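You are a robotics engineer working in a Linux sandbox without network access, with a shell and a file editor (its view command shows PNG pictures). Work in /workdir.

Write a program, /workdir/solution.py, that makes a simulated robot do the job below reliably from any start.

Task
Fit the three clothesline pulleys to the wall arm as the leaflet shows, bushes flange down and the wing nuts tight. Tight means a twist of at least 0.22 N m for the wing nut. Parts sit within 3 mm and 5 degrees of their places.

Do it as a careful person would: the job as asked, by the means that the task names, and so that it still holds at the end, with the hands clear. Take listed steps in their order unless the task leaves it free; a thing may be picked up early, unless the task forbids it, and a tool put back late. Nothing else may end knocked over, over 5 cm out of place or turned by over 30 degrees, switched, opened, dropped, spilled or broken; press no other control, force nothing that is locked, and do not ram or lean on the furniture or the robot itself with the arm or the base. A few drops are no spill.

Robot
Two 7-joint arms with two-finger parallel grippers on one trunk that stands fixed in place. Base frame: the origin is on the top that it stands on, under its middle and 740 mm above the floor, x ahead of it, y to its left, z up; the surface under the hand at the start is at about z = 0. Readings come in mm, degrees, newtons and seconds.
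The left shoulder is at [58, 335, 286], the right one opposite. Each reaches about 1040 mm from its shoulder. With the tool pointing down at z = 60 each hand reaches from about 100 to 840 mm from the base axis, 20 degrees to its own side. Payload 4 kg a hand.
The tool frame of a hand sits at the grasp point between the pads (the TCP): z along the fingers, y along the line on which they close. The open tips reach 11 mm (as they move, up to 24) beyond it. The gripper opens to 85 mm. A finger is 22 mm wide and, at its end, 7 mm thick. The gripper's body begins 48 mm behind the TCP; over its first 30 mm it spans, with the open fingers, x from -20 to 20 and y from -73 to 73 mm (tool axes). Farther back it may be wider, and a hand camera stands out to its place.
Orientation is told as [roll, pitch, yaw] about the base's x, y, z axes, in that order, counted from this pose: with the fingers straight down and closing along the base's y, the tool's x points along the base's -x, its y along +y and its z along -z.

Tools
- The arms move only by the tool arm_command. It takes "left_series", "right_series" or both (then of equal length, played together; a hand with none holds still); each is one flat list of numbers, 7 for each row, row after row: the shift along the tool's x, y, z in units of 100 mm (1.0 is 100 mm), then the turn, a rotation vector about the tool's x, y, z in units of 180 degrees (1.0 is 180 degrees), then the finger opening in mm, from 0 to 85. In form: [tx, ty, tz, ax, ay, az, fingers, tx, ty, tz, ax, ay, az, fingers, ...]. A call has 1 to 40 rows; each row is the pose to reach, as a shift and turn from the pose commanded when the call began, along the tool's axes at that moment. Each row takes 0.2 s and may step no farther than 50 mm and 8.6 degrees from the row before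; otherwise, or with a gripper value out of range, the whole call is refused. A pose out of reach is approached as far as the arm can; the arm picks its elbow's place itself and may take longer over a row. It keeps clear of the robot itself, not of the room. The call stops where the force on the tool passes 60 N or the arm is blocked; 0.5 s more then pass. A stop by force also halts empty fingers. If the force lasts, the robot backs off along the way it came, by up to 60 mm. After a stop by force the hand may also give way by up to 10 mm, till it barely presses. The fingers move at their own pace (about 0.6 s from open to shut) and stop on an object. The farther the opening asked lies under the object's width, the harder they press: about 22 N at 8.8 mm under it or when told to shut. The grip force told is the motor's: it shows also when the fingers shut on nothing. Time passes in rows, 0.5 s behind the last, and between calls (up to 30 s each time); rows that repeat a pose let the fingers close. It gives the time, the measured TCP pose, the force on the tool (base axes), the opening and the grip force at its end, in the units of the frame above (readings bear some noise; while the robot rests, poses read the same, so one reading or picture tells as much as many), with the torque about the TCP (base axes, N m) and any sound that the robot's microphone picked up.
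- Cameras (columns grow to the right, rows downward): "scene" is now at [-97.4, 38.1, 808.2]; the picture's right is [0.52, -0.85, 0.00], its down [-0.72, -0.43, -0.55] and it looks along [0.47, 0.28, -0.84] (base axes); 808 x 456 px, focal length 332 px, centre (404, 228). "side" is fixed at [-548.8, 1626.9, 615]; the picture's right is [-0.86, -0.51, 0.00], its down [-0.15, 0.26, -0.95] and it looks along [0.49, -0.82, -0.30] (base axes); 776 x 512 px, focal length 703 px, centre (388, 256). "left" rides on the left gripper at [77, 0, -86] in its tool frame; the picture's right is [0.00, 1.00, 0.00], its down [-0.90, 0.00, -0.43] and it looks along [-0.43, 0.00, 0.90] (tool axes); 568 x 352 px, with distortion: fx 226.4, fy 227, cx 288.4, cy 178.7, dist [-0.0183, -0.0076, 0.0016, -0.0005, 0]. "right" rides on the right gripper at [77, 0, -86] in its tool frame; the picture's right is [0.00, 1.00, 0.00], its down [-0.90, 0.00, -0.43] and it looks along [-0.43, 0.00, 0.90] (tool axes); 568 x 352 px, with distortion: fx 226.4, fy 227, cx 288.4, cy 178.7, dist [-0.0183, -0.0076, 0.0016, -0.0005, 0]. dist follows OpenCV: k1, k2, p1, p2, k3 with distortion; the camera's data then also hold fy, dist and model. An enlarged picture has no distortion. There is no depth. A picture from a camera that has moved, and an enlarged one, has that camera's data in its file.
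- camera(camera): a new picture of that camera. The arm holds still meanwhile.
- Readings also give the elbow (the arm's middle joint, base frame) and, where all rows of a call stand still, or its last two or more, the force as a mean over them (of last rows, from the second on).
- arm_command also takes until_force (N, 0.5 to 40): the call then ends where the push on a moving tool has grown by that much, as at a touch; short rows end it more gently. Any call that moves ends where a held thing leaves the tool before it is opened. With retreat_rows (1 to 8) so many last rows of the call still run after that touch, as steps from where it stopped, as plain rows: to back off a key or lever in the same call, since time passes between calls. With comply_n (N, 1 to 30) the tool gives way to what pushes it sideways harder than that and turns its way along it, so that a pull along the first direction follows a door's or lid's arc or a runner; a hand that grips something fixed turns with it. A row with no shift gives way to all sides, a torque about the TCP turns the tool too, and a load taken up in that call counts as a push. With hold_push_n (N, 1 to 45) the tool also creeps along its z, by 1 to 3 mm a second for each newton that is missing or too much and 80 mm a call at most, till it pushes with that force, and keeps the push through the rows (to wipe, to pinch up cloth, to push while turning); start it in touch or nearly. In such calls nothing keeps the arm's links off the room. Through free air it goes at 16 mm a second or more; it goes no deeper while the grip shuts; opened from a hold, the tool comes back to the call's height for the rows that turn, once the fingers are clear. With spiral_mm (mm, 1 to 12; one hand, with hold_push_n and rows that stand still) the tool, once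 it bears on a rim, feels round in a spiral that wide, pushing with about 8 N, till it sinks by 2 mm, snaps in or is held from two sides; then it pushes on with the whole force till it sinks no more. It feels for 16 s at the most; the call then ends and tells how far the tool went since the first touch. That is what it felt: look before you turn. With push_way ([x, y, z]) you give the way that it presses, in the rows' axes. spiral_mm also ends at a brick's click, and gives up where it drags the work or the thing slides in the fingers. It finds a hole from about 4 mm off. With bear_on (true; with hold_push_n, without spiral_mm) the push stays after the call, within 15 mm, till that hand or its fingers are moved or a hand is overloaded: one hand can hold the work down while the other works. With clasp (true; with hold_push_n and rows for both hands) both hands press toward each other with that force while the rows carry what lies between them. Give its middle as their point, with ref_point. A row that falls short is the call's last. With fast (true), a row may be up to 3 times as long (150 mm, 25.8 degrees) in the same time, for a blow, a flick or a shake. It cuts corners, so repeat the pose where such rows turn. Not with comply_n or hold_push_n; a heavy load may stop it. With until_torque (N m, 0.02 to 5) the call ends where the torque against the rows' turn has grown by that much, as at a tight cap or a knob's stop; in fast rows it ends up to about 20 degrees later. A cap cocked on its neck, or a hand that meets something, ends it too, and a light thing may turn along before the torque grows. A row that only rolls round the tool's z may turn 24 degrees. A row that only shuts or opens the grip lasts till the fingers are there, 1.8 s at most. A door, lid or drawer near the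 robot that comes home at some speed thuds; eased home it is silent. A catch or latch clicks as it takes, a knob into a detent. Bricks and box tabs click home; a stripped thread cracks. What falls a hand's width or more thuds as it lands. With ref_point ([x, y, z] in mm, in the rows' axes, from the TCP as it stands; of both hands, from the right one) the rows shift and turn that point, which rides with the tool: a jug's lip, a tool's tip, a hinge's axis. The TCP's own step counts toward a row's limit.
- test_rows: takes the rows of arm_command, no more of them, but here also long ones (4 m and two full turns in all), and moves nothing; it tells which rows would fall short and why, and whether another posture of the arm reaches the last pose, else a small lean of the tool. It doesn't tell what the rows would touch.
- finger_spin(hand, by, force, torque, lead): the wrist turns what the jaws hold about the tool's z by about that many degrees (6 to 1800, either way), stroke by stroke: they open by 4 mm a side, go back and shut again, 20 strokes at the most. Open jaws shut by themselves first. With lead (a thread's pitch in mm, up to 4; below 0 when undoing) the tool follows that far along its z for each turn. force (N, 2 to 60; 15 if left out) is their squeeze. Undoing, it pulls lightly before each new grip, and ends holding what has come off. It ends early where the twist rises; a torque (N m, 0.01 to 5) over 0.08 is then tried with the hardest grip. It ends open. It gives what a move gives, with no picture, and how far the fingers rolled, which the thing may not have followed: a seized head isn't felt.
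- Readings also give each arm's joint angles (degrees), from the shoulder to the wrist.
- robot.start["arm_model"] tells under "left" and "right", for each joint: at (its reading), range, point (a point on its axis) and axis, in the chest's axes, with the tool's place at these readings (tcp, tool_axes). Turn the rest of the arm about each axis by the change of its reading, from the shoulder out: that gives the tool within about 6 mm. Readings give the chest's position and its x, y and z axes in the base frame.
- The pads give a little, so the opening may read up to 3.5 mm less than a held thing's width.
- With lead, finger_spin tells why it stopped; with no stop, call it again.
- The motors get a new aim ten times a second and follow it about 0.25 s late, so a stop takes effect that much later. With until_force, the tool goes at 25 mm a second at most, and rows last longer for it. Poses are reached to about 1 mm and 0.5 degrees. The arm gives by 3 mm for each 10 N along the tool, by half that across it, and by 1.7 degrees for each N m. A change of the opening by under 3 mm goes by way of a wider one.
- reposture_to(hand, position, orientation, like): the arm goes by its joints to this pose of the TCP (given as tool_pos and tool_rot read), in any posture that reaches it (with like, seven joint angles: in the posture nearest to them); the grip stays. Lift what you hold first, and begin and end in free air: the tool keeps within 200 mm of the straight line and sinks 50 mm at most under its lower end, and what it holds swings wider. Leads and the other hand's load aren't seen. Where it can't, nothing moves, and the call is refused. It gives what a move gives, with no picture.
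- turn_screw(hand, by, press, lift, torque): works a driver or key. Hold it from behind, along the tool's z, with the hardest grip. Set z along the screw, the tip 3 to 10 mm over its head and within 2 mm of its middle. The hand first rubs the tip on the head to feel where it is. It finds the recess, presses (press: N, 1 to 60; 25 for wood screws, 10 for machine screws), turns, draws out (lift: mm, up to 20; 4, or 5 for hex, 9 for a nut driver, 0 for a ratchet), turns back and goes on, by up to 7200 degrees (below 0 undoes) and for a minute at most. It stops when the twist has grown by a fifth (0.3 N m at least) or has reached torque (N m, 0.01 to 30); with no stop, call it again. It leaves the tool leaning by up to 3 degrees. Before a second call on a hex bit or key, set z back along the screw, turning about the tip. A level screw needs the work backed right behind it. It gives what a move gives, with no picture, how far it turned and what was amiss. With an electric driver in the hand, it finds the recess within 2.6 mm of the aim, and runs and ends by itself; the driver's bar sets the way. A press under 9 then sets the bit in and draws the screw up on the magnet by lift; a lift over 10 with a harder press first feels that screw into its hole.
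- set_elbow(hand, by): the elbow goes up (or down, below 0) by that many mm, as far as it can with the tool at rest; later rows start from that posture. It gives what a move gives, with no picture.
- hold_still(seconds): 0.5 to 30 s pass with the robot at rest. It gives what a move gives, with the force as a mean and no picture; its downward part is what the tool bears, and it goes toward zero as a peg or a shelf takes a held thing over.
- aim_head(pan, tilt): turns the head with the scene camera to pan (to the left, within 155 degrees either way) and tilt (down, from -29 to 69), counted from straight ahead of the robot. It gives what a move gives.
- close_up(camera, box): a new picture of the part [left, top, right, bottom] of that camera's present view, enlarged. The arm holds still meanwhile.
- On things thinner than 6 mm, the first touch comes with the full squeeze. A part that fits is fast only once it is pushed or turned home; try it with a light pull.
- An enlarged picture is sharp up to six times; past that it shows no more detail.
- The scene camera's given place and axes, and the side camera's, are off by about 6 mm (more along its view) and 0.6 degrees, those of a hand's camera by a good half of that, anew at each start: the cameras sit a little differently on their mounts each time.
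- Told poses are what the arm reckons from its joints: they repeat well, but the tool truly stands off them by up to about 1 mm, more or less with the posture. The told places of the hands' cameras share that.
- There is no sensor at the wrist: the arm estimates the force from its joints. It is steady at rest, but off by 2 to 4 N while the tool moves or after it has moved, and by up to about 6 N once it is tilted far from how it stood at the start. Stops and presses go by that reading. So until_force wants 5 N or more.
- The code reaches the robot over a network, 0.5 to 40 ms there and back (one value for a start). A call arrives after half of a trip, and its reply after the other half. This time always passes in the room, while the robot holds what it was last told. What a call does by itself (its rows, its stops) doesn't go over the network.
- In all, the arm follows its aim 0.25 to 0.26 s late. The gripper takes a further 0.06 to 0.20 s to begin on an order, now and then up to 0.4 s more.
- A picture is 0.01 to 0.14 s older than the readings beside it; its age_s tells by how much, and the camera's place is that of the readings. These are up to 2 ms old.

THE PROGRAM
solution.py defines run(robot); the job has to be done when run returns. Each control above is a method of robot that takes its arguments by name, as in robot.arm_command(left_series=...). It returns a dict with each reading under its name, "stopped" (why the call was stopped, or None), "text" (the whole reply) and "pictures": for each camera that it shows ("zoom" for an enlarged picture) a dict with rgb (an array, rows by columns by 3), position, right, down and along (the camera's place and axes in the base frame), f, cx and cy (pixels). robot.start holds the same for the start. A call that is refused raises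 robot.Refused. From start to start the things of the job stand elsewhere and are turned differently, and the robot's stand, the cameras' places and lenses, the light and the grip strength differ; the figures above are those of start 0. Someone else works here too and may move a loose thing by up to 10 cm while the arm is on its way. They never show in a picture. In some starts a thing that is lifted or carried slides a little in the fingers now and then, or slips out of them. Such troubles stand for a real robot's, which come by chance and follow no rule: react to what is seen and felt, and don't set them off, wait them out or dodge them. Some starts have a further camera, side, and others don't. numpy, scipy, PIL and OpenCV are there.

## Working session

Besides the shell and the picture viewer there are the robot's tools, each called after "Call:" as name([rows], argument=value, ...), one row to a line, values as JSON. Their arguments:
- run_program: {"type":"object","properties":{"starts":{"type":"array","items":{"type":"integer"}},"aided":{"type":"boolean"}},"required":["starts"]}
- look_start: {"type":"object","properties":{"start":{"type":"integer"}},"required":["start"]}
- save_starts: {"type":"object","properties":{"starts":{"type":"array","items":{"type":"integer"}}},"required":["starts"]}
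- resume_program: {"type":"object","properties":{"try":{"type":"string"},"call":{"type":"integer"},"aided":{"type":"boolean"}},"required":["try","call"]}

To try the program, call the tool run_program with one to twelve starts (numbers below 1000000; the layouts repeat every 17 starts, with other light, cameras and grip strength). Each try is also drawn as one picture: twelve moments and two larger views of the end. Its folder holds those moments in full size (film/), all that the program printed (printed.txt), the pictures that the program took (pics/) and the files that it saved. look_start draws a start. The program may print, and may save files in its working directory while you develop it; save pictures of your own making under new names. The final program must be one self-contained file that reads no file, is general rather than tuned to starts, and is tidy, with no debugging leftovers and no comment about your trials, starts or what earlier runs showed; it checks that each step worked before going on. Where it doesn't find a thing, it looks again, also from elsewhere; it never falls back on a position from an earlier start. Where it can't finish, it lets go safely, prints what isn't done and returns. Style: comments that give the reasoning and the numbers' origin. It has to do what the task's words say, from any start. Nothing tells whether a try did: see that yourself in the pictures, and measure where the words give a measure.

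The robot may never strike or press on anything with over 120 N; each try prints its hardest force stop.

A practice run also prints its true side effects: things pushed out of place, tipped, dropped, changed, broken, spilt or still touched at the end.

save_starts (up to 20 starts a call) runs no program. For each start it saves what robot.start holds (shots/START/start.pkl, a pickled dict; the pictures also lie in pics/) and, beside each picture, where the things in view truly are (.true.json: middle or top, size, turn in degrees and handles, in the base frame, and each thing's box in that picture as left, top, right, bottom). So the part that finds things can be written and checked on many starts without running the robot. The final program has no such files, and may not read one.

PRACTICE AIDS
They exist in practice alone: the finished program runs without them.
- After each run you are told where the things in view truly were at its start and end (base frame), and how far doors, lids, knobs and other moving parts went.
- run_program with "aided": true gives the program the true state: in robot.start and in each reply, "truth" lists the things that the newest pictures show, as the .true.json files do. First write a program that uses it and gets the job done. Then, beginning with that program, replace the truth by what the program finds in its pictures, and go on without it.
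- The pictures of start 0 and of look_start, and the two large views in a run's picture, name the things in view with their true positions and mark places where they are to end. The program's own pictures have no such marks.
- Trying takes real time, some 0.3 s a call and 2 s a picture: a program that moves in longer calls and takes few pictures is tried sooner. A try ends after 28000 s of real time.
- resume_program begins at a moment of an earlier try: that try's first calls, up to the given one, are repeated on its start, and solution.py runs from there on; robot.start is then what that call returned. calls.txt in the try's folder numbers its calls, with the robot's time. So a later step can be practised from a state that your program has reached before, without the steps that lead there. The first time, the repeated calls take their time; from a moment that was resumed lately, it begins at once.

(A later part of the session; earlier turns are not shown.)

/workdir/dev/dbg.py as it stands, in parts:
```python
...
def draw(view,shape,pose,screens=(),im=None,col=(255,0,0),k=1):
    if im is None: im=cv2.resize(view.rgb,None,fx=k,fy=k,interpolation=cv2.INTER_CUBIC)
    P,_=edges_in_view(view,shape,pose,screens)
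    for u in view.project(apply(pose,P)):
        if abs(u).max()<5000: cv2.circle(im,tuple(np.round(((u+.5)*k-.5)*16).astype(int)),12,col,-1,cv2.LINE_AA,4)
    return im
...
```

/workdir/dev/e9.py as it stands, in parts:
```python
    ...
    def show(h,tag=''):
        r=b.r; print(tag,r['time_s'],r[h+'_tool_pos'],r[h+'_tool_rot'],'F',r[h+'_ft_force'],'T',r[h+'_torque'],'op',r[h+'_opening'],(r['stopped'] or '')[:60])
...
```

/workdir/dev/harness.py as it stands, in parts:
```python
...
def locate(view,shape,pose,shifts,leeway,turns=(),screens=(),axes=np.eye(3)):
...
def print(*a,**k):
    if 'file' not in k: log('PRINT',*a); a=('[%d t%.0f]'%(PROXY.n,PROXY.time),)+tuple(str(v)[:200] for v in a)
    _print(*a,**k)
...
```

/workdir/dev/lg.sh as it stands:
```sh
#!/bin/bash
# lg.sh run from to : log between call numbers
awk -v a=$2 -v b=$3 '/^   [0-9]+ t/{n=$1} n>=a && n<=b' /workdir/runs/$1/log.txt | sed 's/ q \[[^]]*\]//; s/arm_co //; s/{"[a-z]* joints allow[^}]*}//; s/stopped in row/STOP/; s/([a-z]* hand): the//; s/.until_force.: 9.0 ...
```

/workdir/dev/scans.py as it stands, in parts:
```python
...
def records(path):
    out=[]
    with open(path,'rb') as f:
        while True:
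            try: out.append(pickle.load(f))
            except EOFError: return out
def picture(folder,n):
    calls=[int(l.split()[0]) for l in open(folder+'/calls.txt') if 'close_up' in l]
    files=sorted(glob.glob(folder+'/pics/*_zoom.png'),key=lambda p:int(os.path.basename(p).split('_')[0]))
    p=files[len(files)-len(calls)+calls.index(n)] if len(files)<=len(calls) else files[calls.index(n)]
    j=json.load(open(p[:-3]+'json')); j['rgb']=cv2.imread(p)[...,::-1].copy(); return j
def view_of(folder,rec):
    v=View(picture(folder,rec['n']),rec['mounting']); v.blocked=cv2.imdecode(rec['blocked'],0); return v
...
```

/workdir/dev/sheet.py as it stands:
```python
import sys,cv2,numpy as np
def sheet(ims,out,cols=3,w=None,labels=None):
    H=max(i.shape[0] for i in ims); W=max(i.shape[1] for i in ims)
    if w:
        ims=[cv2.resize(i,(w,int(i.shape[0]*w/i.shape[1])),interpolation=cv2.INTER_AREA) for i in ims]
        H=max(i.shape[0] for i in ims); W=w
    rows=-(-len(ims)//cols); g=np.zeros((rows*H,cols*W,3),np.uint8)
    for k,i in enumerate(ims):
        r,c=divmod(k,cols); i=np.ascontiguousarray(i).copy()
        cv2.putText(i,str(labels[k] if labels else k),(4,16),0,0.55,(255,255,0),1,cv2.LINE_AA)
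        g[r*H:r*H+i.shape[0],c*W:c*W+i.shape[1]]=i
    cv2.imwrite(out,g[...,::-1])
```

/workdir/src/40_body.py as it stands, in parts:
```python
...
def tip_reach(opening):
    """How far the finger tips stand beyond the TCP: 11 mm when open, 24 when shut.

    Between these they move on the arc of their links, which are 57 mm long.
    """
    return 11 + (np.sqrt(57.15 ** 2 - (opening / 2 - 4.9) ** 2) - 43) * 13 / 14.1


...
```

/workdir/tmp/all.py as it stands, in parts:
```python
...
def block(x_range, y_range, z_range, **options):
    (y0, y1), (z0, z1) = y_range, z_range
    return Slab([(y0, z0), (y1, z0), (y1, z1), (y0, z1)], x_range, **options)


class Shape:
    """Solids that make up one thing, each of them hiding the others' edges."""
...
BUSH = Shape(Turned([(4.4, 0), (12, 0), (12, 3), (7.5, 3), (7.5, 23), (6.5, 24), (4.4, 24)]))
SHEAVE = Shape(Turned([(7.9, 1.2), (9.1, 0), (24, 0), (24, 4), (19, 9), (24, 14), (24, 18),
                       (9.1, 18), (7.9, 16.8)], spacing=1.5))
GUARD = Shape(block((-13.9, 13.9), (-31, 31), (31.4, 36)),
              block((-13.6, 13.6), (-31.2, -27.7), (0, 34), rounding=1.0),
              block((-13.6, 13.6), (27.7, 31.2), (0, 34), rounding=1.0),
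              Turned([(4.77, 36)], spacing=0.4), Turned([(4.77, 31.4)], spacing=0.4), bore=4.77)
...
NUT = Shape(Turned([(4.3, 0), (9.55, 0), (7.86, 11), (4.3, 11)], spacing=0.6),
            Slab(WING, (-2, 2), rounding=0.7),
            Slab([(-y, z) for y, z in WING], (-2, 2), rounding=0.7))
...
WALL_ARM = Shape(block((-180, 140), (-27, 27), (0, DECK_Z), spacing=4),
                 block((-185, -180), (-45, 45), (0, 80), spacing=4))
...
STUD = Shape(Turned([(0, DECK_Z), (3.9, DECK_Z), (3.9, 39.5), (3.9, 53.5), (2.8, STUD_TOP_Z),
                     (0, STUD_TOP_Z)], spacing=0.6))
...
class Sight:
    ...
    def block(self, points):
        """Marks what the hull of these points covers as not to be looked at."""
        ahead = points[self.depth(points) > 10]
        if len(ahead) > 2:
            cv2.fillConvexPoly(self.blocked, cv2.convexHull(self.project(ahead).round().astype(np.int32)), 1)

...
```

Call:
run_program(starts=[4,5,9,10,13,15], aided=true)

```text
start 4: the program ran to its end; ended at 1632 s after 1195 calls; force stops 0; side effects: none; picture: runs/016_start4/film.png
truly, at the start (base frame, mm): wall arm middle [330.0, 335.0, 40.0], turned 131.0 degrees; flanged bush middle [606.0, 276.0, 12.0], turned 176.0 degrees; pulley sheave middle [439.0, 519.0, 9.0], turned -153.0 degrees; line guard middle [30.0, 118.0, 18.0], turned 13.0 degrees; flanged bush middle [255.0, 87.0, 12.0], turned 173.0 degrees; pulley sheave middle [370.0, 136.0, 9.0], turned 42.0 degrees; line guard middle [139.0, 178.0, 18.0], turned 143.0 degrees; flanged bush middle [505.0, 319.0, 12.0], turned -49.0 degrees; pulley sheave middle [654.0, 219.0, 9.0], turned 46.0 degrees; line guard middle [507.0, 132.0, 18.0], turned 142.0 degrees; wing nut middle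 [-74.0, -143.0, 11.0], turned 10.0 degrees; wing nut middle [42.0, -210.0, 11.0], turned -5.0 degrees; wing nut middle [213.0, 124.0, 11.0], turned -12.0 degrees; leaflet middle [508.0, -84.0, 133.0], turned -135.0 degrees
truly, at the end (base frame, mm): wall arm middle [370.0, 338.0, 40.0], turned 132.0 degrees; flanged bush middle [284.0, 433.0, 28.0], turned 173.0 degrees; pulley sheave middle [355.0, 355.0, 28.0], turned 113.0 degrees; line guard middle [424.0, 276.0, 27.0], turned -48.0 degrees; flanged bush middle [425.0, 276.0, 28.0], turned 140.0 degrees; pulley sheave middle [425.0, 277.0, 28.0], turned 66.0 degrees; line guard middle [284.0, 434.0, 27.0], turned 131.0 degrees; flanged bush middle [354.0, 355.0, 28.0], turned -9.0 degrees; pulley sheave middle [284.0, 434.0, 28.0], turned -159.0 degrees; line guard middle [354.0, 355.0, 27.0], turned -49.0 degrees; wing nut middle [284.0, 433.0, 56.0], turned -128.0 degrees; wing nut middle [355.0, 355.0, 56.0], turned -123.0 degrees; wing nut middle [425.0, 276.0, 56.0], turned 92.0 degrees; leaflet middle [508.0, -84.0, 133.0], turned -135.0 degrees
[88 t123] Trying anew: the wall arm is not where it was.
[268 t412] Trying anew: the wall arm is not where it was.
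[312 t476] Trying anew: the wall arm is not where it was.
[379 t636] Trying anew: the wall arm is not seen well.
[950 t1324] Trying anew: no posture with a free way to it reaches the place.
[1195 t1632] All three pulleys are fitted and tight.
[1195 t1632] end real 3113 cpu 107

start 5: the program ran to its end; ended at 1266 s after 708 calls; force stops 0; side effects: none; picture: runs/016_start5/film.png
truly, at the start (base frame, mm): wall arm middle [186.0, 176.0, 40.0], turned 172.0 degrees; flanged bush middle [61.0, 435.0, 12.0], turned -14.0 degrees; pulley sheave middle [467.0, 531.0, 9.0], turned 135.0 degrees; line guard middle [196.0, 49.0, 18.0], turned 139.0 degrees; flanged bush middle [324.0, 391.0, 12.0], turned -12.0 degrees; pulley sheave middle [355.0, 295.0, 9.0], turned -174.0 degrees; line guard middle [446.0, -192.0, 18.0], turned -51.0 degrees; flanged bush middle [210.0, 464.0, 12.0], turned -72.0 degrees; pulley sheave middle [217.0, 331.0, 9.0], turned 23.0 degrees; line guard middle [114.0, -222.0, 18.0], turned -143.0 degrees; wing nut middle [306.0, -145.0, 11.0], turned 20.0 degrees; wing nut middle [394.0, 92.0, 11.0], turned 139.0 degrees; wing nut middle [202.0, -106.0, 11.0], turned -104.0 degrees; leaflet middle [552.0, 110.0, 133.0], turned -84.0 degrees
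truly, at the end (base frame, mm): wall arm middle [186.0, 176.0, 40.0], turned 172.0 degrees; flanged bush middle [280.0, 260.0, 12.0], turned -131.0 degrees; pulley sheave middle [269.0, 164.0, 28.0], turned 125.0 degrees; line guard middle [196.0, 49.0, 18.0], turned 139.0 degrees; flanged bush middle [269.0, 164.0, 28.0], turned -38.0 degrees; pulley sheave middle [280.0, 10.0, 9.0], turned -161.0 degrees; line guard middle [446.0, -192.0, 18.0], turned -51.0 degrees; flanged bush middle [165.0, 179.0, 28.0], turned 167.0 degrees; pulley sheave middle [165.0, 178.0, 28.0], turned 70.0 degrees; line guard middle [114.0, -222.0, 18.0], turned -143.0 degrees; wing nut middle [306.0, -145.0, 11.0], turned 20.0 degrees; wing nut middle [394.0, 92.0, 11.0], turned 139.0 degrees; wing nut middle [202.0, -106.0, 11.0], turned -104.0 degrees; leaflet middle [552.0, 110.0, 133.0], turned -84.0 degrees
[129 t197] Trying anew: the wall arm is not where it was.
[140 t215] Trying anew: the bush met something above the table.
[186 t272] Trying anew: the bush does not go onto the stud.
[230 t336] Trying anew: the fingers did not close on the sheave.
[253 t374] Trying anew: the wall arm is not where it was.
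[303 t457] Trying anew: the wall arm is not where it was.
[330 t503] Trying anew: the wall arm is not where it was.
[358 t552] Trying anew: the wall arm is not where it was.
[380 t596] Trying anew: the sheave is no longer there.
[397 t632] Trying anew: the wall arm is not where it was.
[418 t677] Trying anew: the sheave is no longer there.
[432 t704] Trying anew: the wall arm is not where it was.
[452 t752] Trying anew: the sheave is no longer there.
[469 t801] Trying anew: the wall arm is not where it was.
[497 t844] Trying anew: the wall arm is not where it was.
[522 t888] Trying anew: the wall arm is not where it was.
[547 t932] Trying anew: the wall arm is not where it was.
[573 t976] Trying anew: the wall arm is not where it was.
[598 t1025] Trying anew: the wall arm is not where it was.
[625 t1074] Trying anew: the wall arm is not where it was.
[645 t1115] Trying anew: the sheave is no longer there.
[659 t1144] Trying anew: the wall arm is not where it was.
[678 t1188] Trying anew: the sheave is no longer there.
[692 t1216] Trying anew: the wall arm is not where it was.
[707 t1249] Trying anew: no posture with a free way to it reaches the place.
[707 t1249] Trying anew: no posture with a free way to it reaches the place.
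[708 t1266] Not done: sheave on stud 3, guard on stud 1, guard on stud 2, guard on stud 3, wing nut on stud 1, wing nut on stud 2, wing nut on stud 3, tightening stud 1, tightening stud 2, tightening stud 3.
[708 t1266] end real 2013 cpu 209

start 9: the program ran to its end; ended at 1078 s after 680 calls; force stops 0; side effects: none; picture: runs/016_start9/film.png
truly, at the start (base frame, mm): wall arm middle [285.0, 180.0, 40.0], turned -91.0 degrees; flanged bush middle [433.0, 467.0, 12.0], turned -101.0 degrees; pulley sheave middle [418.0, 229.0, 9.0], turned -114.0 degrees; line guard middle [132.0, 55.0, 18.0], turned 64.0 degrees; flanged bush middle [132.0, 256.0, 12.0], turned 89.0 degrees; pulley sheave middle [313.0, 416.0, 9.0], turned -171.0 degrees; line guard middle [392.0, 63.0, 18.0], turned 139.0 degrees; flanged bush middle [379.0, 161.0, 12.0], turned -3.0 degrees; pulley sheave middle [97.0, 428.0, 9.0], turned 37.0 degrees; line guard middle [81.0, -105.0, 18.0], turned 19.0 degrees; wing nut middle [509.0, -187.0, 11.0], turned -42.0 degrees; wing nut middle [385.0, -157.0, 11.0], turned -132.0 degrees; wing nut middle [243.0, -101.0, 11.0], turned -9.0 degrees; leaflet middle [569.0, 150.0, 133.0], turned -90.0 degrees
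truly, at the end (base frame, mm): wall arm middle [286.0, 182.0, 40.0], turned -90.0 degrees; flanged bush middle [286.0, 159.0, 28.0], turned 145.0 degrees; pulley sheave middle [285.0, 54.0, 28.0], turned -156.0 degrees; line guard middle [285.0, 159.0, 27.0], turned 89.0 degrees; flanged bush middle [287.0, 264.0, 28.0], turned 71.0 degrees; pulley sheave middle [286.0, 159.0, 28.0], turned 63.0 degrees; line guard middle [286.0, 265.0, 27.0], turned 90.0 degrees; flanged bush middle [285.0, 54.0, 28.0], turned -11.0 degrees; pulley sheave middle [287.0, 264.0, 28.0], turned -33.0 degrees; line guard middle [285.0, 54.0, 27.0], turned 89.0 degrees; wing nut middle [286.0, 264.0, 56.0], turned -72.0 degrees; wing nut middle [285.0, 54.0, 56.0], turned -149.0 degrees; wing nut middle [286.0, 159.0, 56.0], turned -55.0 degrees; leaflet middle [569.0, 150.0, 133.0], turned -90.0 degrees
[680 t1078] All three pulleys are fitted and tight.
[680 t1078] end real 1888 cpu 77

start 10: the program ran to its end; ended at 1169 s after 732 calls; force stops 0; side effects: none; picture: runs/016_start10/film.png
truly, at the start (base frame, mm): wall arm middle [325.0, 285.0, 40.0], turned 178.0 degrees; flanged bush middle [202.0, 389.0, 12.0], turned -173.0 degrees; pulley sheave middle [321.0, 118.0, 9.0], turned 34.0 degrees; line guard middle [273.0, -40.0, 18.0], turned -173.0 degrees; flanged bush middle [446.0, 538.0, 12.0], turned -174.0 degrees; pulley sheave middle [233.0, 487.0, 9.0], turned -176.0 degrees; line guard middle [432.0, -192.0, 18.0], turned 148.0 degrees; flanged bush middle [102.0, 466.0, 12.0], turned 31.0 degrees; pulley sheave middle [132.0, 556.0, 9.0], turned -104.0 degrees; line guard middle [444.0, -53.0, 18.0], turned -11.0 degrees; wing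 nut middle [308.0, -189.0, 11.0], turned 155.0 degrees; wing nut middle [407.0, 54.0, 11.0], turned 148.0 degrees; wing nut middle [204.0, -240.0, 11.0], turned 47.0 degrees; leaflet middle [605.0, 301.0, 133.0], turned -89.0 degrees
truly, at the end (base frame, mm): wall arm middle [324.0, 256.0, 40.0], turned 177.0 degrees; flanged bush middle [302.0, 257.0, 28.0], turned -144.0 degrees; pulley sheave middle [197.0, 265.0, 28.0], turned 59.0 degrees; line guard middle [407.0, 252.0, 27.0], turned 176.0 degrees; flanged bush middle [406.0, 251.0, 28.0], turned 146.0 degrees; pulley sheave middle [303.0, 257.0, 28.0], turned -172.0 degrees; line guard middle [196.0, 264.0, 27.0], turned -4.0 degrees; flanged bush middle [197.0, 264.0, 28.0], turned -56.0 degrees; pulley sheave middle [407.0, 252.0, 28.0], turned -176.0 degrees; line guard middle [303.0, 257.0, 27.0], turned -4.0 degrees; wing nut middle [197.0, 264.0, 56.0], turned 116.0 degrees; wing nut middle [407.0, 251.0, 56.0], turned 115.0 degrees; wing nut middle [302.0, 258.0, 56.0], turned 113.0 degrees; leaflet middle [605.0, 301.0, 133.0], turned -89.0 degrees
[86 t132] Trying anew: the wall arm is not where it was.
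[106 t156] Trying anew: the bush is no longer there.
[732 t1168] All three pulleys are fitted and tight.
[732 t1168] end real 2017 cpu 92

start 13: the program ran to its end; ended at 2608 s after 812 calls; force stops 0; side effects: none; picture: runs/016_start13/film.png
truly, at the start (base frame, mm): wall arm middle [283.0, 130.0, 40.0], turned -89.0 degrees; flanged bush middle [92.0, 229.0, 12.0], turned -122.0 degrees; pulley sheave middle [152.0, 306.0, 9.0], turned 92.0 degrees; line guard middle [403.0, 68.0, 18.0], turned 87.0 degrees; flanged bush middle [54.0, 460.0, 12.0], turned 89.0 degrees; pulley sheave middle [105.0, 61.0, 9.0], turned -52.0 degrees; line guard middle [452.0, -179.0, 18.0], turned -116.0 degrees; flanged bush middle [401.0, 498.0, 12.0], turned -147.0 degrees; pulley sheave middle [414.0, 308.0, 9.0], turned -105.0 degrees; line guard middle [46.0, -101.0, 18.0], turned -18.0 degrees; wing nut middle [587.0, -221.0, 11.0], turned -16.0 degrees; wing nut middle [386.0, -86.0, 11.0], turned 145.0 degrees; wing nut middle [334.0, -238.0, 11.0], turned 144.0 degrees; leaflet middle [569.0, 100.0, 133.0], turned -90.0 degrees
truly, at the end (base frame, mm): wall arm middle [290.0, 129.0, 40.0], turned -88.0 degrees; flanged bush middle [287.0, 212.0, 28.0], turned 145.0 degrees; pulley sheave middle [291.0, 107.0, 28.0], turned 164.0 degrees; line guard middle [291.0, 107.0, 27.0], turned 92.0 degrees; flanged bush middle [295.0, 2.0, 28.0], turned 72.0 degrees; pulley sheave middle [287.0, 212.0, 28.0], turned -6.0 degrees; line guard middle [287.0, 212.0, 27.0], turned -88.0 degrees; flanged bush middle [291.0, 106.0, 28.0], turned 98.0 degrees; pulley sheave middle [294.0, 2.0, 28.0], turned -158.0 degrees; line guard middle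 [295.0, 2.0, 27.0], turned -88.0 degrees; wing nut middle [287.0, 212.0, 56.0], turned 132.0 degrees; wing nut middle [291.0, 107.0, 56.0], turned 158.0 degrees; wing nut middle [361.0, 122.0, 8.0], turned -106.0 degrees; leaflet middle [569.0, 100.0, 133.0], turned -90.0 degrees
[133 t210] Trying anew: the fingers met something above the sheave.
[289 t467] Trying anew: the left arm did not get there: stopped in row 10 (left hand): the held thing left the tool; the commanded pose is now the measured one.
[299 t483] Trying anew: the wing nut has left the left hand.
[461 t816] Trying anew: the wing nut has left the left hand.
[619 t1186] Trying anew: no wing nut can be brought to a stud.
[626 t1198] Trying anew: no wing nut can be brought to a stud.
[635 t1226] Trying anew: no wing nut can be brought to a stud.
[642 t1293] Trying anew: no wing nut can be brought to a stud.
[650 t1325] Trying anew: no wing nut can be brought to a stud.
[659 t1355] Trying anew: no wing nut can be brought to a stud.
[666 t1433] Trying anew: no wing nut can be brought to a stud.
[680 t1545] Trying anew: the wing nut is no longer there.
[680 t1545] Trying anew: no wing nut can be brought to a stud.
[688 t1586] Trying anew: no wing nut can be brought to a stud.
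[695 t1623] Trying anew: no wing nut can be brought to a stud.
[720 t1754] Trying anew: no posture with a free way to it reaches the place.
[726 t1791] Trying anew: the wing nut is no longer there.
[726 t1791] Trying anew: no wing nut can be brought to a stud.
[740 t1881] Trying anew: no posture with a free way to it reaches the place.
[740 t1881] Trying anew: no wing nut can be brought to a stud.
[748 t1912] Trying anew: no wing nut can be brought to a stud.
[756 t1964] Trying anew: no wing nut can be brought to a stud.
[777 t2173] Trying anew: the wing nut is no longer there.
[796 t2410] Trying anew: no posture with a free way to it reaches the place.
[796 t2410] Trying anew: no wing nut can be brought to a stud.
[811 t2579] Trying anew: no wing nut can be brought to a stud.
[812 t2608] Not done: wing nut on stud 3, tightening stud 3.
[812 t2608] end real 4288 cpu 1490

start 15: the program ran to its end; ended at 2190 s after 882 calls; force stops 0; side effects: none; picture: runs/016_start15/film.png
truly, at the start (base frame, mm): wall arm middle [179.0, 195.0, 40.0], turned -169.0 degrees; flanged bush middle [450.0, 222.0, 12.0], turned 34.0 degrees; pulley sheave middle [394.0, 355.0, 9.0], turned 2.0 degrees; line guard middle [227.0, -10.0, 18.0], turned 127.0 degrees; flanged bush middle [152.0, 321.0, 12.0], turned -159.0 degrees; pulley sheave middle [487.0, 394.0, 9.0], turned 49.0 degrees; line guard middle [246.0, -131.0, 18.0], turned -155.0 degrees; flanged bush middle [401.0, 67.0, 12.0], turned 50.0 degrees; pulley sheave middle [405.0, 558.0, 9.0], turned -111.0 degrees; line guard middle [544.0, -212.0, 18.0], turned 15.0 degrees; wing nut middle [366.0, -288.0, 11.0], turned -130.0 degrees; wing nut middle [386.0, -47.0, 11.0], turned -17.0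 degrees; wing nut middle [250.0, -304.0, 11.0], turned -158.0 degrees; leaflet middle [607.0, 93.0, 133.0], turned -90.0 degrees
truly, at the end (base frame, mm): wall arm middle [182.0, 161.0, 40.0], turned -171.0 degrees; flanged bush middle [160.0, 157.0, 28.0], turned 85.0 degrees; pulley sheave middle [57.0, 139.0, 28.0], turned -35.0 degrees; line guard middle [264.0, 175.0, 27.0], turned -171.0 degrees; flanged bush middle [57.0, 139.0, 28.0], turned 174.0 degrees; pulley sheave middle [160.0, 157.0, 28.0], turned 114.0 degrees; line guard middle [160.0, 157.0, 27.0], turned -171.0 degrees; flanged bush middle [263.0, 174.0, 28.0], turned 142.0 degrees; pulley sheave middle [263.0, 174.0, 28.0], turned -135.0 degrees; line guard middle [57.0, 140.0, 27.0], turned -171.0 degrees; wing nut middle [171.0, 99.0, 7.0], turned -120.0 degrees; wing nut middle [160.0, 157.0, 56.0], turned -81.0 degrees; wing nut middle [264.0, 174.0, 56.0], turned -79.0 degrees; leaflet middle [607.0, 93.0, 133.0], turned -90.0 degrees
[8 t8] Trying anew: table, leaflet and wall arm are not all seen.
[16 t21] Trying anew: table, leaflet and wall arm are not all seen.
[469 t743] Trying anew: the place is not where it is seen from afar.
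[478 t768] Trying anew: the wing nut has left the right hand.
[491 t826] Trying anew: no posture with a free way to it reaches the place.
[509 t913] Trying anew: no posture with a free way to it reaches the place.
[537 t1026] Trying anew: no posture with a free way to it reaches the place.
[559 t1091] Trying anew: no posture with a free way to it reaches the place.
[577 t1146] Trying anew: no posture with a free way to it reaches the place.
[594 t1196] Trying anew: the wing nut has left the right hand.
[740 t1454] Trying anew: the wall arm is not seen well.
[744 t1461] Trying anew: no wing nut can be brought to a stud.
[758 t1524] Trying anew: the wing nut is no longer there.
[758 t1524] Trying anew: no wing nut can be brought to a stud.
[774 t1635] Trying anew: the wing nut is no longer there.
[774 t1635] Trying anew: no wing nut can be brought to a stud.
[787 t1710] Trying anew: the wing nut is no longer there.
[799 t1823] Trying anew: no posture with a free way to it reaches the place.
[813 t1857] Trying anew: the wing nut is no longer there.
[813 t1857] Trying anew: no wing nut can be brought to a stud.
[833 t1974] Trying anew: no wing nut can be brought to a stud.
[846 t2017] Trying anew: no posture with a free way to it reaches the place.
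[864 t2080] Trying anew: no posture with a free way to it reaches the place.
[864 t2080] Trying anew: no wing nut can be brought to a stud.
[875 t2126] Trying anew: no wing nut can be brought to a stud.
[882 t2190] Trying anew: no wing nut can be brought to a stud.
[882 t2190] Not done: wing nut on stud 3, tightening stud 3.
[882 t2190] end real 3609 cpu 886
```

```bash
cd /workdir; for r in 4 5 10; do echo == $r; grep -B4 "PRINT Trying anew: the wall arm" runs/016_start$r/log.txt | grep "locate\|PRINT\|close_up" | cut -c1-220 | head -24; done
```

```text
== 4
   87 t123 close_up {'camera': 'left', 'box': [0, 0, 568, 352]}
  locate wall arm 0.81 [328.9 333.7  -0.4  -0.    0.1 131.2] moved [-2.3 -2.  -0.4] true [330.0, 335.0] z0.0 yaw 131.0 tilt 0 0.0s
   88 t123 close_up {'camera': 'left', 'box': [233, 88, 343, 156]}
  locate stud 0.06 [322.3 343.4  -0.   -0.    0.  131.2] moved [ 8.2 -7.2 -0. ] true [330.0, 335.0] z0.0 yaw 131.0 tilt 0 0.1s
PRINT Trying anew: the wall arm is not where it was.
   268 t412 close_up {'camera': 'left', 'box': [0, 0, 568, 352]}
  locate wall arm 0.00 [330.8 335.5   0.    0.    0.  130.9] moved [0. 0. 0.] true [330.0, 335.0] z0.0 yaw 131.0 tilt 0 0.0s
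PRINT Trying anew: the wall arm is not where it was.
   312 t476 close_up {'camera': 'left', 'box': [0, 0, 568, 352]}
  locate wall arm 0.00 [328.5 331.7   0.    0.    0.  131.2] moved [0. 0. 0.] true [330.0, 335.0] z0.0 yaw 131.0 tilt 0 0.0s
PRINT Trying anew: the wall arm is not where it was.
   379 t636 close_up {'camera': 'left', 'box': [0, 0, 568, 352]}
  locate wall arm 0.14 [379.8 327.3  -0.    0.   -0.  -49. ] moved [ 2.4 -0.5 -0. ] true [366.0, 344.0] z0.0 yaw 131.0 tilt 0 0.2s
  locate wall arm 0.35 [366.7 337.9  -0.3  -0.   -0.  131.7] moved [-14.   14.   -0.3] true [366.0, 344.0] z0.0 yaw 131.0 tilt 0 0.2s
PRINT Trying anew: the wall arm is not seen well.
== 5
   128 t197 close_up {'camera': 'right', 'box': [0, 0, 568, 352]}
  locate wall arm 0.93 [187.4 176.3  -0.5   0.    0.1 171.8] moved [-0.   0.3 -0.5] true [186.0, 176.0] z0.0 yaw 172.0 tilt 0 0.0s
   129 t197 close_up {'camera': 'right', 'box': [234, 86, 342, 153]}
  locate stud 0.12 [ 74.3 189.4   0.   -0.   -0.  171.8] moved [13.1 -5.1  0. ] true [186.0, 176.0] z0.0 yaw 172.0 tilt 0 0.1s
PRINT Trying anew: the wall arm is not where it was.
   252 t374 close_up {'camera': 'right', 'box': [0, 0, 568, 352]}
  locate wall arm 0.49 [141.9 182.1  -0.3  -0.   -0.   -7.8] moved [ 0.   0.1 -0.3] true [186.0, 176.0] z0.0 yaw 172.0 tilt 0 0.0s
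   253 t374 close_up {'camera': 'right', 'box': [223, 75, 355, 157]}
  locate flanged bush 0.04 [ 74.1 193.2  16.   -0.   -0.   -7.8] moved [14.  0.  0.] true [165.0, 179.0] z16.0 yaw 167.0 tilt 0 0.1s
PRINT Trying anew: the wall arm is not where it was.
   302 t457 close_up {'camera': 'right', 'box': [0, 0, 568, 352]}
  locate wall arm 0.86 [187.5 176.4  -0.5   0.    0.1 171.8] moved [-0.   0.4 -0.5] true [186.0, 176.0] z0.0 yaw 172.0 tilt 0 0.0s
   303 t457 close_up {'camera': 'right', 'box': [223, 75, 355, 157]}
  locate flanged bush 0.05 [ 74.5 193.5  16.   -0.    0.  171.8] moved [13.2 -1.2 -0. ] true [165.0, 179.0] z16.0 yaw 167.0 tilt 0 0.1s
PRINT Trying anew: the wall arm is not where it was.
   329 t503 close_up {'camera': 'right', 'box': [0, 0, 568, 352]}
  locate wall arm 0.75 [189.1 175.4  -0.2  -0.    0.  172.2] moved [-0.1 -0.5 -0.2] true [186.0, 176.0] z0.0 yaw 172.0 tilt 0 0.0s
   330 t503 close_up {'camera': 'right', 'box': [224, 75, 356, 157]}
  locate flanged bush 0.05 [ 76.4 191.6  16.   -0.    0.  172.2] moved [13.6 -1.1  0. ] true [165.0, 179.0] z16.0 yaw 167.0 tilt 0 0.1s
PRINT Trying anew: the wall arm is not where it was.
   357 t552 close_up {'camera': 'right', 'box': [0, 0, 568, 352]}
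  locate wall arm 0.81 [188.8 175.7  -0.3  -0.    0.  172.3] moved [-0.2 -0.5 -0.3] true [186.0, 176.0] z0.0 yaw 172.0 tilt 0 0.1s
   358 t552 close_up {'camera': 'right', 'box': [218, 46, 363, 136]}
  locate flanged bush 0.08 [ 75.5 188.6  16.   -0.    0.  172.3] moved [13.1 -4.1 -0. ] true [165.0, 179.0] z16.0 yaw 167.0 tilt 0 0.1s
== 10
   85 t132 close_up {'camera': 'right', 'box': [0, 0, 568, 352]}
  locate wall arm 0.84 [324.5 284.5  -0.3  -0.    0.1 178.5] moved [ 0.  -0.5 -0.4] true [325.0, 285.0] z0.0 yaw 178.0 tilt 0 0.0s
   86 t132 close_up {'camera': 'right', 'box': [231, 62, 350, 136]}
  locate stud 0.17 [306.6 282.8   0.    0.    0.  178.5] moved [ 4.6 -2.3  0. ] true [325.0, 285.0] z0.0 yaw 178.0 tilt 0 0.1s
PRINT Trying anew: the wall arm is not where it was.
```

```bash
cd /workdir; cat dev/dbg.py; cat dev/load.py; ls runs/016_start5/pics | head -8
```

```text
import sys,pickle,glob,os,json,time
sys.path.insert(0,'/workdir/dev')
from sheet import sheet
for f in sorted(glob.glob('/workdir/src/*.py')): exec(compile(open(f).read(),f,'exec'))
np.set_printoptions(suppress=True,precision=3,linewidth=170)
def draw(view,shape,pose,screens=(),im=None,col=(255,0,0),k=1):
    if im is None: im=cv2.resize(view.rgb,None,fx=k,fy=k,interpolation=cv2.INTER_CUBIC)
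    P,_=edges_in_view(view,shape,pose,screens)
    for u in view.project(apply(pose,P)):
        if abs(u).max()<5000: cv2.circle(im,tuple(np.round(((u+.5)*k-.5)*16).astype(int)),12,col,-1,cv2.LINE_AA,4)
    return im
def six(T): return np.r_[T[:3,3],Rotation.from_matrix(T[:3,:3]).as_euler('xyz',degrees=True)]
from scans import *
class Still:
    class Refused(Exception): pass
    def __init__(s,start): s.start=start
def load(folder,n):
    """The job as it stood at the last STEP at or before call n, with the readings of call n."""
    k=int(folder.split('start')[-1]); start=pickle.load(open(f'shots/{k%17}/start.pkl','rb'))
    m,st=[r for r in records(folder+'/states.pkl') if r[0]<=n][-1]
    job=Job(Still(start))
    for line in open(folder+'/calls.jsonl'):
        c=json.loads(line)
        if c['n']<=n: job.arms[0].link.readings.update(c['r'])
    up=lambda p:p and (Load(KINDS[p[0]],p[1],p[2]) if p[2] else Part(KINDS[p[0]],p[1]))
    vars(job.world).update(st['world']); job.world.loose=[up(p) for p in st['loose']]; job.world.fitted=[[up(p) for p in f] for f in st['fitted']]
    job.survey.promise=st['promise']; job.survey.astray={KINDS[k] for k in st['astray']}
    for a,s in zip(job.arms,st['arms']):
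        a.camera.mounting,a.camera.calibrated,a.fingers,a.load=s[0],s[1],s[2],up(s[3]); a.aim=a.pose()
    return job
000_left.json
000_left.png
000_right.json
000_right.png
000_scene.json
000_scene.png
000_side.json
000_side.png
```

```bash
cd /workdir; cat dev/scans.py dev/sheet.py; ls runs/016_start5/pics | sed -n 8,20p; ls runs/016_start5/pics | wc -l; dev/lg.sh 016_start4 60 92 230
```

```text
from dbg import *
NAMES={'bush':'flanged bush','sheave':'pulley sheave','guard':'line guard','wing nut':'wing nut'}
def records(path):
    out=[]
    with open(path,'rb') as f:
        while True:
            try: out.append(pickle.load(f))
            except EOFError: return out
def picture(folder,n):
    calls=[int(l.split()[0]) for l in open(folder+'/calls.txt') if 'close_up' in l]
    files=sorted(glob.glob(folder+'/pics/*_zoom.png'),key=lambda p:int(os.path.basename(p).split('_')[0]))
    p=files[len(files)-len(calls)+calls.index(n)] if len(files)<=len(calls) else files[calls.index(n)]
    j=json.load(open(p[:-3]+'json')); j['rgb']=cv2.imread(p)[...,::-1].copy(); return j
def view_of(folder,rec):
    v=View(picture(folder,rec['n']),rec['mounting']); v.blocked=cv2.imdecode(rec['blocked'],0); return v
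def all_scans(pattern='runs/015_*'):
    return [(f,r) for f in sorted(glob.glob(pattern)) for r in records(f+'/scans.pkl')]
if __name__=='__main__':
    S=all_scans(); print(len(S))
    ims=[]
    for f in sorted({f for f,_ in S}):
        rs=[r for g,r in S if g==f]
        print(f,len(rs),[r['n'] for r in rs][:20])
        ims.append(view_of(f,rs[0]).rgb)
    cv2.imwrite('tmp/scans.png',np.vstack([np.hstack(ims[k:k+2]) for k in range(0,6,2)])[...,::-1])
import sys,cv2,numpy as np
def sheet(ims,out,cols=3,w=None,labels=None):
    H=max(i.shape[0] for i in ims); W=max(i.shape[1] for i in ims)
    if w:
        ims=[cv2.resize(i,(w,int(i.shape[0]*w/i.shape[1])),interpolation=cv2.INTER_AREA) for i in ims]
        H=max(i.shape[0] for i in ims); W=w
    rows=-(-len(ims)//cols); g=np.zeros((rows*H,cols*W,3),np.uint8)
    for k,i in enumerate(ims):
        r,c=divmod(k,cols); i=np.ascontiguousarray(i).copy()
        cv2.putText(i,str(labels[k] if labels else k),(4,16),0,0.55,(255,255,0),1,cv2.LINE_AA)
        g[r*H:r*H+i.shape[0],c*W:c*W+i.shape[1]]=i
    cv2.imwrite(out,g[...,::-1])
000_side.png
004_zoom.json
004_zoom.png
007_zoom.json
007_zoom.png
009_zoom.json
009_zoom.png
013_zoom.json
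013_zoom.png
017_zoom.json
017_zoom.png
021_zoom.json
021_zoom.png
448
 60 t85 r 7 [385.0,272.5,120.1] [-0.1,-0.1,-109.4] F [-1.7,-0.7,-1.8] T 0.01 op 27.9 
INSPECT_STUD right 0
 locate flanged bush 0.83 [384.7 272.2 16.2 -0. 0.2 130.6] moved [-0. -0.6 0.2] true [385.0,272.0] z16.0 yaw 139.0 tilt 0 0.1s
 inspect_stud -> True 0.1s
STEP at call 62 real 135 cpu 13 [1,0,0] [array([0.,0.,0.]),array([-1.4,5.7,0.9])] loose 9
SEARCH bush
PAIRING bush
 pairing -> (bush[605. 280. 0. 18.] tilt 0,1,(left,load(w15 lean 0),7.00),(left,load(w15 lean 0),7.00)) 0.8s
PICK (left,load(w15 lean 0),7.00) bush[605. 280. 0. 18.] tilt 0
CALIBRATE left
TRAVEL 4 stances
 63 t90 repost l 0 [159.2,735.1,163.5] [-0.2,-0.2,-141.0] F [-0.2,0.6,1.1] T 0.06 op 85.3 
 64 t93 repost l 0 [439.5,524.2,106.9] [0.2,0.1,133.1] F [-1.4,-0.3,1.1] T 0.21 op 85.3 
 travel -> stance(left [ 439. 524. 107. -180. 0. -47.] q[-27. 31. 0. 107. 0. 42. 74.] cost 0.0) 0.0s
 locate pulley sheave 0.87 [434.5 516.9 2.6 0.2 0.2 43. ] moved [-4.4 -7.5 2.6] true [439.0,519.0] z0.0 yaw -153.0 tilt 0 0.1s
 67 t96 l 8 [438.6,524.7,107.2] [0.2,-0.2,-136.7] F [0.5,0.7,-0.2] T 0.22 op 85.3 
 locate pulley sheave 0.83 [437.7 514.8 2.8 -0.1 0.2 43. ] moved [-1.1 -9.6 2.8] true [439.0,519.0] z0.0 yaw -153.0 tilt 0 0.1s
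 70 t99 l 8 [439.1,524.2,107.0] [0.0,0.0,-46.7] F [-0.2,1.1,1.6] T 0.27 op 85.3 
 locate pulley sheave 0.70 [439.6 517.9 2.8 -0.1 -0.1 43. ] moved [ 0.7 -6.5 2.8] true [439.0,519.0] z0.0 yaw -153.0 tilt 0 0.1s
 73 t102 l 1 [439.0,524.1,106.7] [0.0,0.1,-47.0] F [0.1,1.1,1.4] T 0.27 op 28.8 
TRAVEL 20 stances
 74 t103 l 2 [439.3,524.0,119.4] [0.0,0.0,-47.1] F [-0.9,0.6,0.9] T 0.36 op 28.8 
MAKE_ROOM right stance(left [605. 280. 31. 180. -0. 48.] q[ 5. 42. 0. 80. 0. 57. -53.] cost 0.0)
 75 t106 repost r 0 [317.1,-24.2,380.5] [-0.2,0.1,-130.0] F [-0.1,-0.3,0.0] T -0.11 op 27.9 
 make_room -> (arr(7,),arr(7,),arr(7,)) 0.0s
 76 t108 repost l 0 [605.2,279.8,179.2] [0.0,-0.1,-132.1] F [-1.1,1.3,0.5] T 0.45 op 28.8 
 77 t110 repost l 0 [605.0,280.2,119.1] [0.0,-0.1,-132.0] F [0.0,-1.3,0.4] T 0.58 op 28.8 
 travel -> stance(left [605. 280. 31. 180. -0. 48.] q[ 5. 42. 0. 80. 0. 57. -53.] cost 0.0) 0.0s
 locate flanged bush 0.82 [603.9 274.9 -0.2 -0.2 -0. -2.2] moved [-1.3 -5.6 -0.2] true [606.0,276.0] z0.0 yaw 176.0 tilt 0 0.0s
 identify -> bush[604. 275. 0. -87.] tilt 0 0.0s
SCAN left
 clue sheave 1.02 [651. 221.]
 locate pulley sheave 0.80 [651.9 218.3 0.2 -0.1 0. -0.7] moved [ 1.4 -0.2 0.2] true [654.0,219.0] z0.0 yaw 46.0 tilt 0 0.1s
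 identify -> sheave[ 652. 218. 0. -102.] tilt 0 0.1s
 82 t115 l 20 {f} [603.7,274.7,30.6] [0.0,-0.2,-132.0] F [0.5,0.5,1.5] T 0.34 op 28.8 
 83 t116 l 1 [603.6,274.7,30.7] [0.0,-0.2,-132.0] F [0.6,0.8,1.2] T 0.32 op 14.7 
 84 t119 l 8 [604.0,275.2,127.3] [0.0,-0.1,-132.0] F [-1.8,-0.7,-0.2] T 0.31 op 14.7 
MOUNT left 1
TRAVEL 53 stances
 85 t122 repost l 0 [324.9,308.8,126.9] [0.1,0.0,-79.7] F [-0.4,-1.2,0.5] T 0.14 op 14.7 
 travel -> stance(left [316. 353. 47. 180. 0. 101.] q[ 5. 12. -0. 134. 0. 34. -105.] cost 4.3) 0.0s
 locate wall arm 0.81 [328.9 333.7 -0.4 -0. 0.1 131.2] moved [-2.3 -2. -0.4] true [330.0,335.0] z0.0 yaw 131.0 tilt 0 0.0s
 locate stud 0.06 [322.3 343.4 -0. -0. 0. 131.2] moved [ 8.2 -7.2 -0. ] true [330.0,335.0] z0.0 yaw 131.0 tilt 0 0.1s
PRINT Trying anew: the wall arm is not where it was.
STEP at call 88 real 193 cpu 14 [1,0,0] [array([-2.3,-2.4,1.9]),array([-1.4,5.7,0.9])] loose 9
MEASURE_WALL_ARM
TRAVEL 295 stances 
 89 t127 repost l 0 [340.0,329.6,220.0] [0.0,0.1,-119.8] F [-0.3,-0.9,-0.2] T 0.27 op 14.7 
 travel -> stance(left [340. 330. 220. 180. 0. 60.] q[ -0. 3. 0. 121. 0. 56. -60.] cost 93.7) 0.0s
 find_deck -> (0.9432417,[339.31 320.51 0. 0. 0. -49.5 ]) 0.1s
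 locate wall arm 0.54 [326.1 336.1 -0.3 0. -0. -48.8] moved [ 1.6 -1.3 -0.3] true [330.0,335.0] z0.0 yaw 131.0 tilt 0 0.1s
 locate wall arm 0.72 [329. 332.6 -0.7 -0. -0. 131.2] moved [ 0.9 -1.4 -0.7] true [330.0,335.0] z0.0 yaw 131.0 tilt 0 0.1s
STEP at call 91 real 204 cpu 16 [1,0,0] [array([-2.3,-2.4,1.9]),array([-1.4,5.7,0.9])] loose 9
PUT_DOWN left
TRAVEL 20 stances
 92 t130 repost l 0 [392.7,385.5,126.9] [0.0,0.0,-119.7] F [-0.4,-0.6,0.2] T 0.35 op 14.7 
 travel -> stance(left [393. 385. 31. 180. 0. 60.] q[ -9. 20. 0. 122. -0. 39. -51.] cost 0.0) 0.0s
SCAN left
```

```bash
cd /workdir; cat > dev/show.py <<'E'
from scans import *
def shape_of(n):
    if isinstance(n,str): return {'flanged bush':BUSH,'pulley sheave':SHEAVE,'line guard':GUARD,'wing nut':NUT,'stud':STUD,'wall arm':WALL_ARM}[n]
    gap,tip=n/2,tip_reach(n)
    return Shape(*[block((-11.5, 11.5), sorted((side * (gap + 0.2), side * (gap + 9))), (tip - 60, tip + 0.5)) for side in (1, -1)])
def shown(run,n,blocked=True):
    f='runs/'+run; R=[r for r in records(f+'/locate.pkl') if r['n']==n]
    if not R: return picture(f,n)['rgb']
    v=view_of(f,R[0]); im=v.rgb.copy()
    if blocked: im[v.blocked>0]=im[v.blocked>0]*.6+np.array([60,0,60])
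    r=max(R,key=lambda r:r['result'][0]); S=[(shape_of(a),b) for a,b in r['screens']]
    try:
        draw(v,shape_of(r['name']),r['pose'],S,im,(0,255,255)); draw(v,shape_of(r['name']),r['result'][1],S,im)
    except Exception as e: print(e)
    return im
if __name__=='__main__':
    A=[a.split(':') for a in sys.argv[1:]]; L=[(a[0],int(n)) for a in A for n in a[1].split(',')]
    sheet([shown(*l) for l in L],'tmp/show.png',cols=min(3,len(L)) if len(L)!=4 else 2,labels=['%s %d'%l for l in L])
E
python3 dev/show.py 016_start4:87,88,268,312,379 016_start5:128,129 016_start10:85,86
```

```text
(no output)
```

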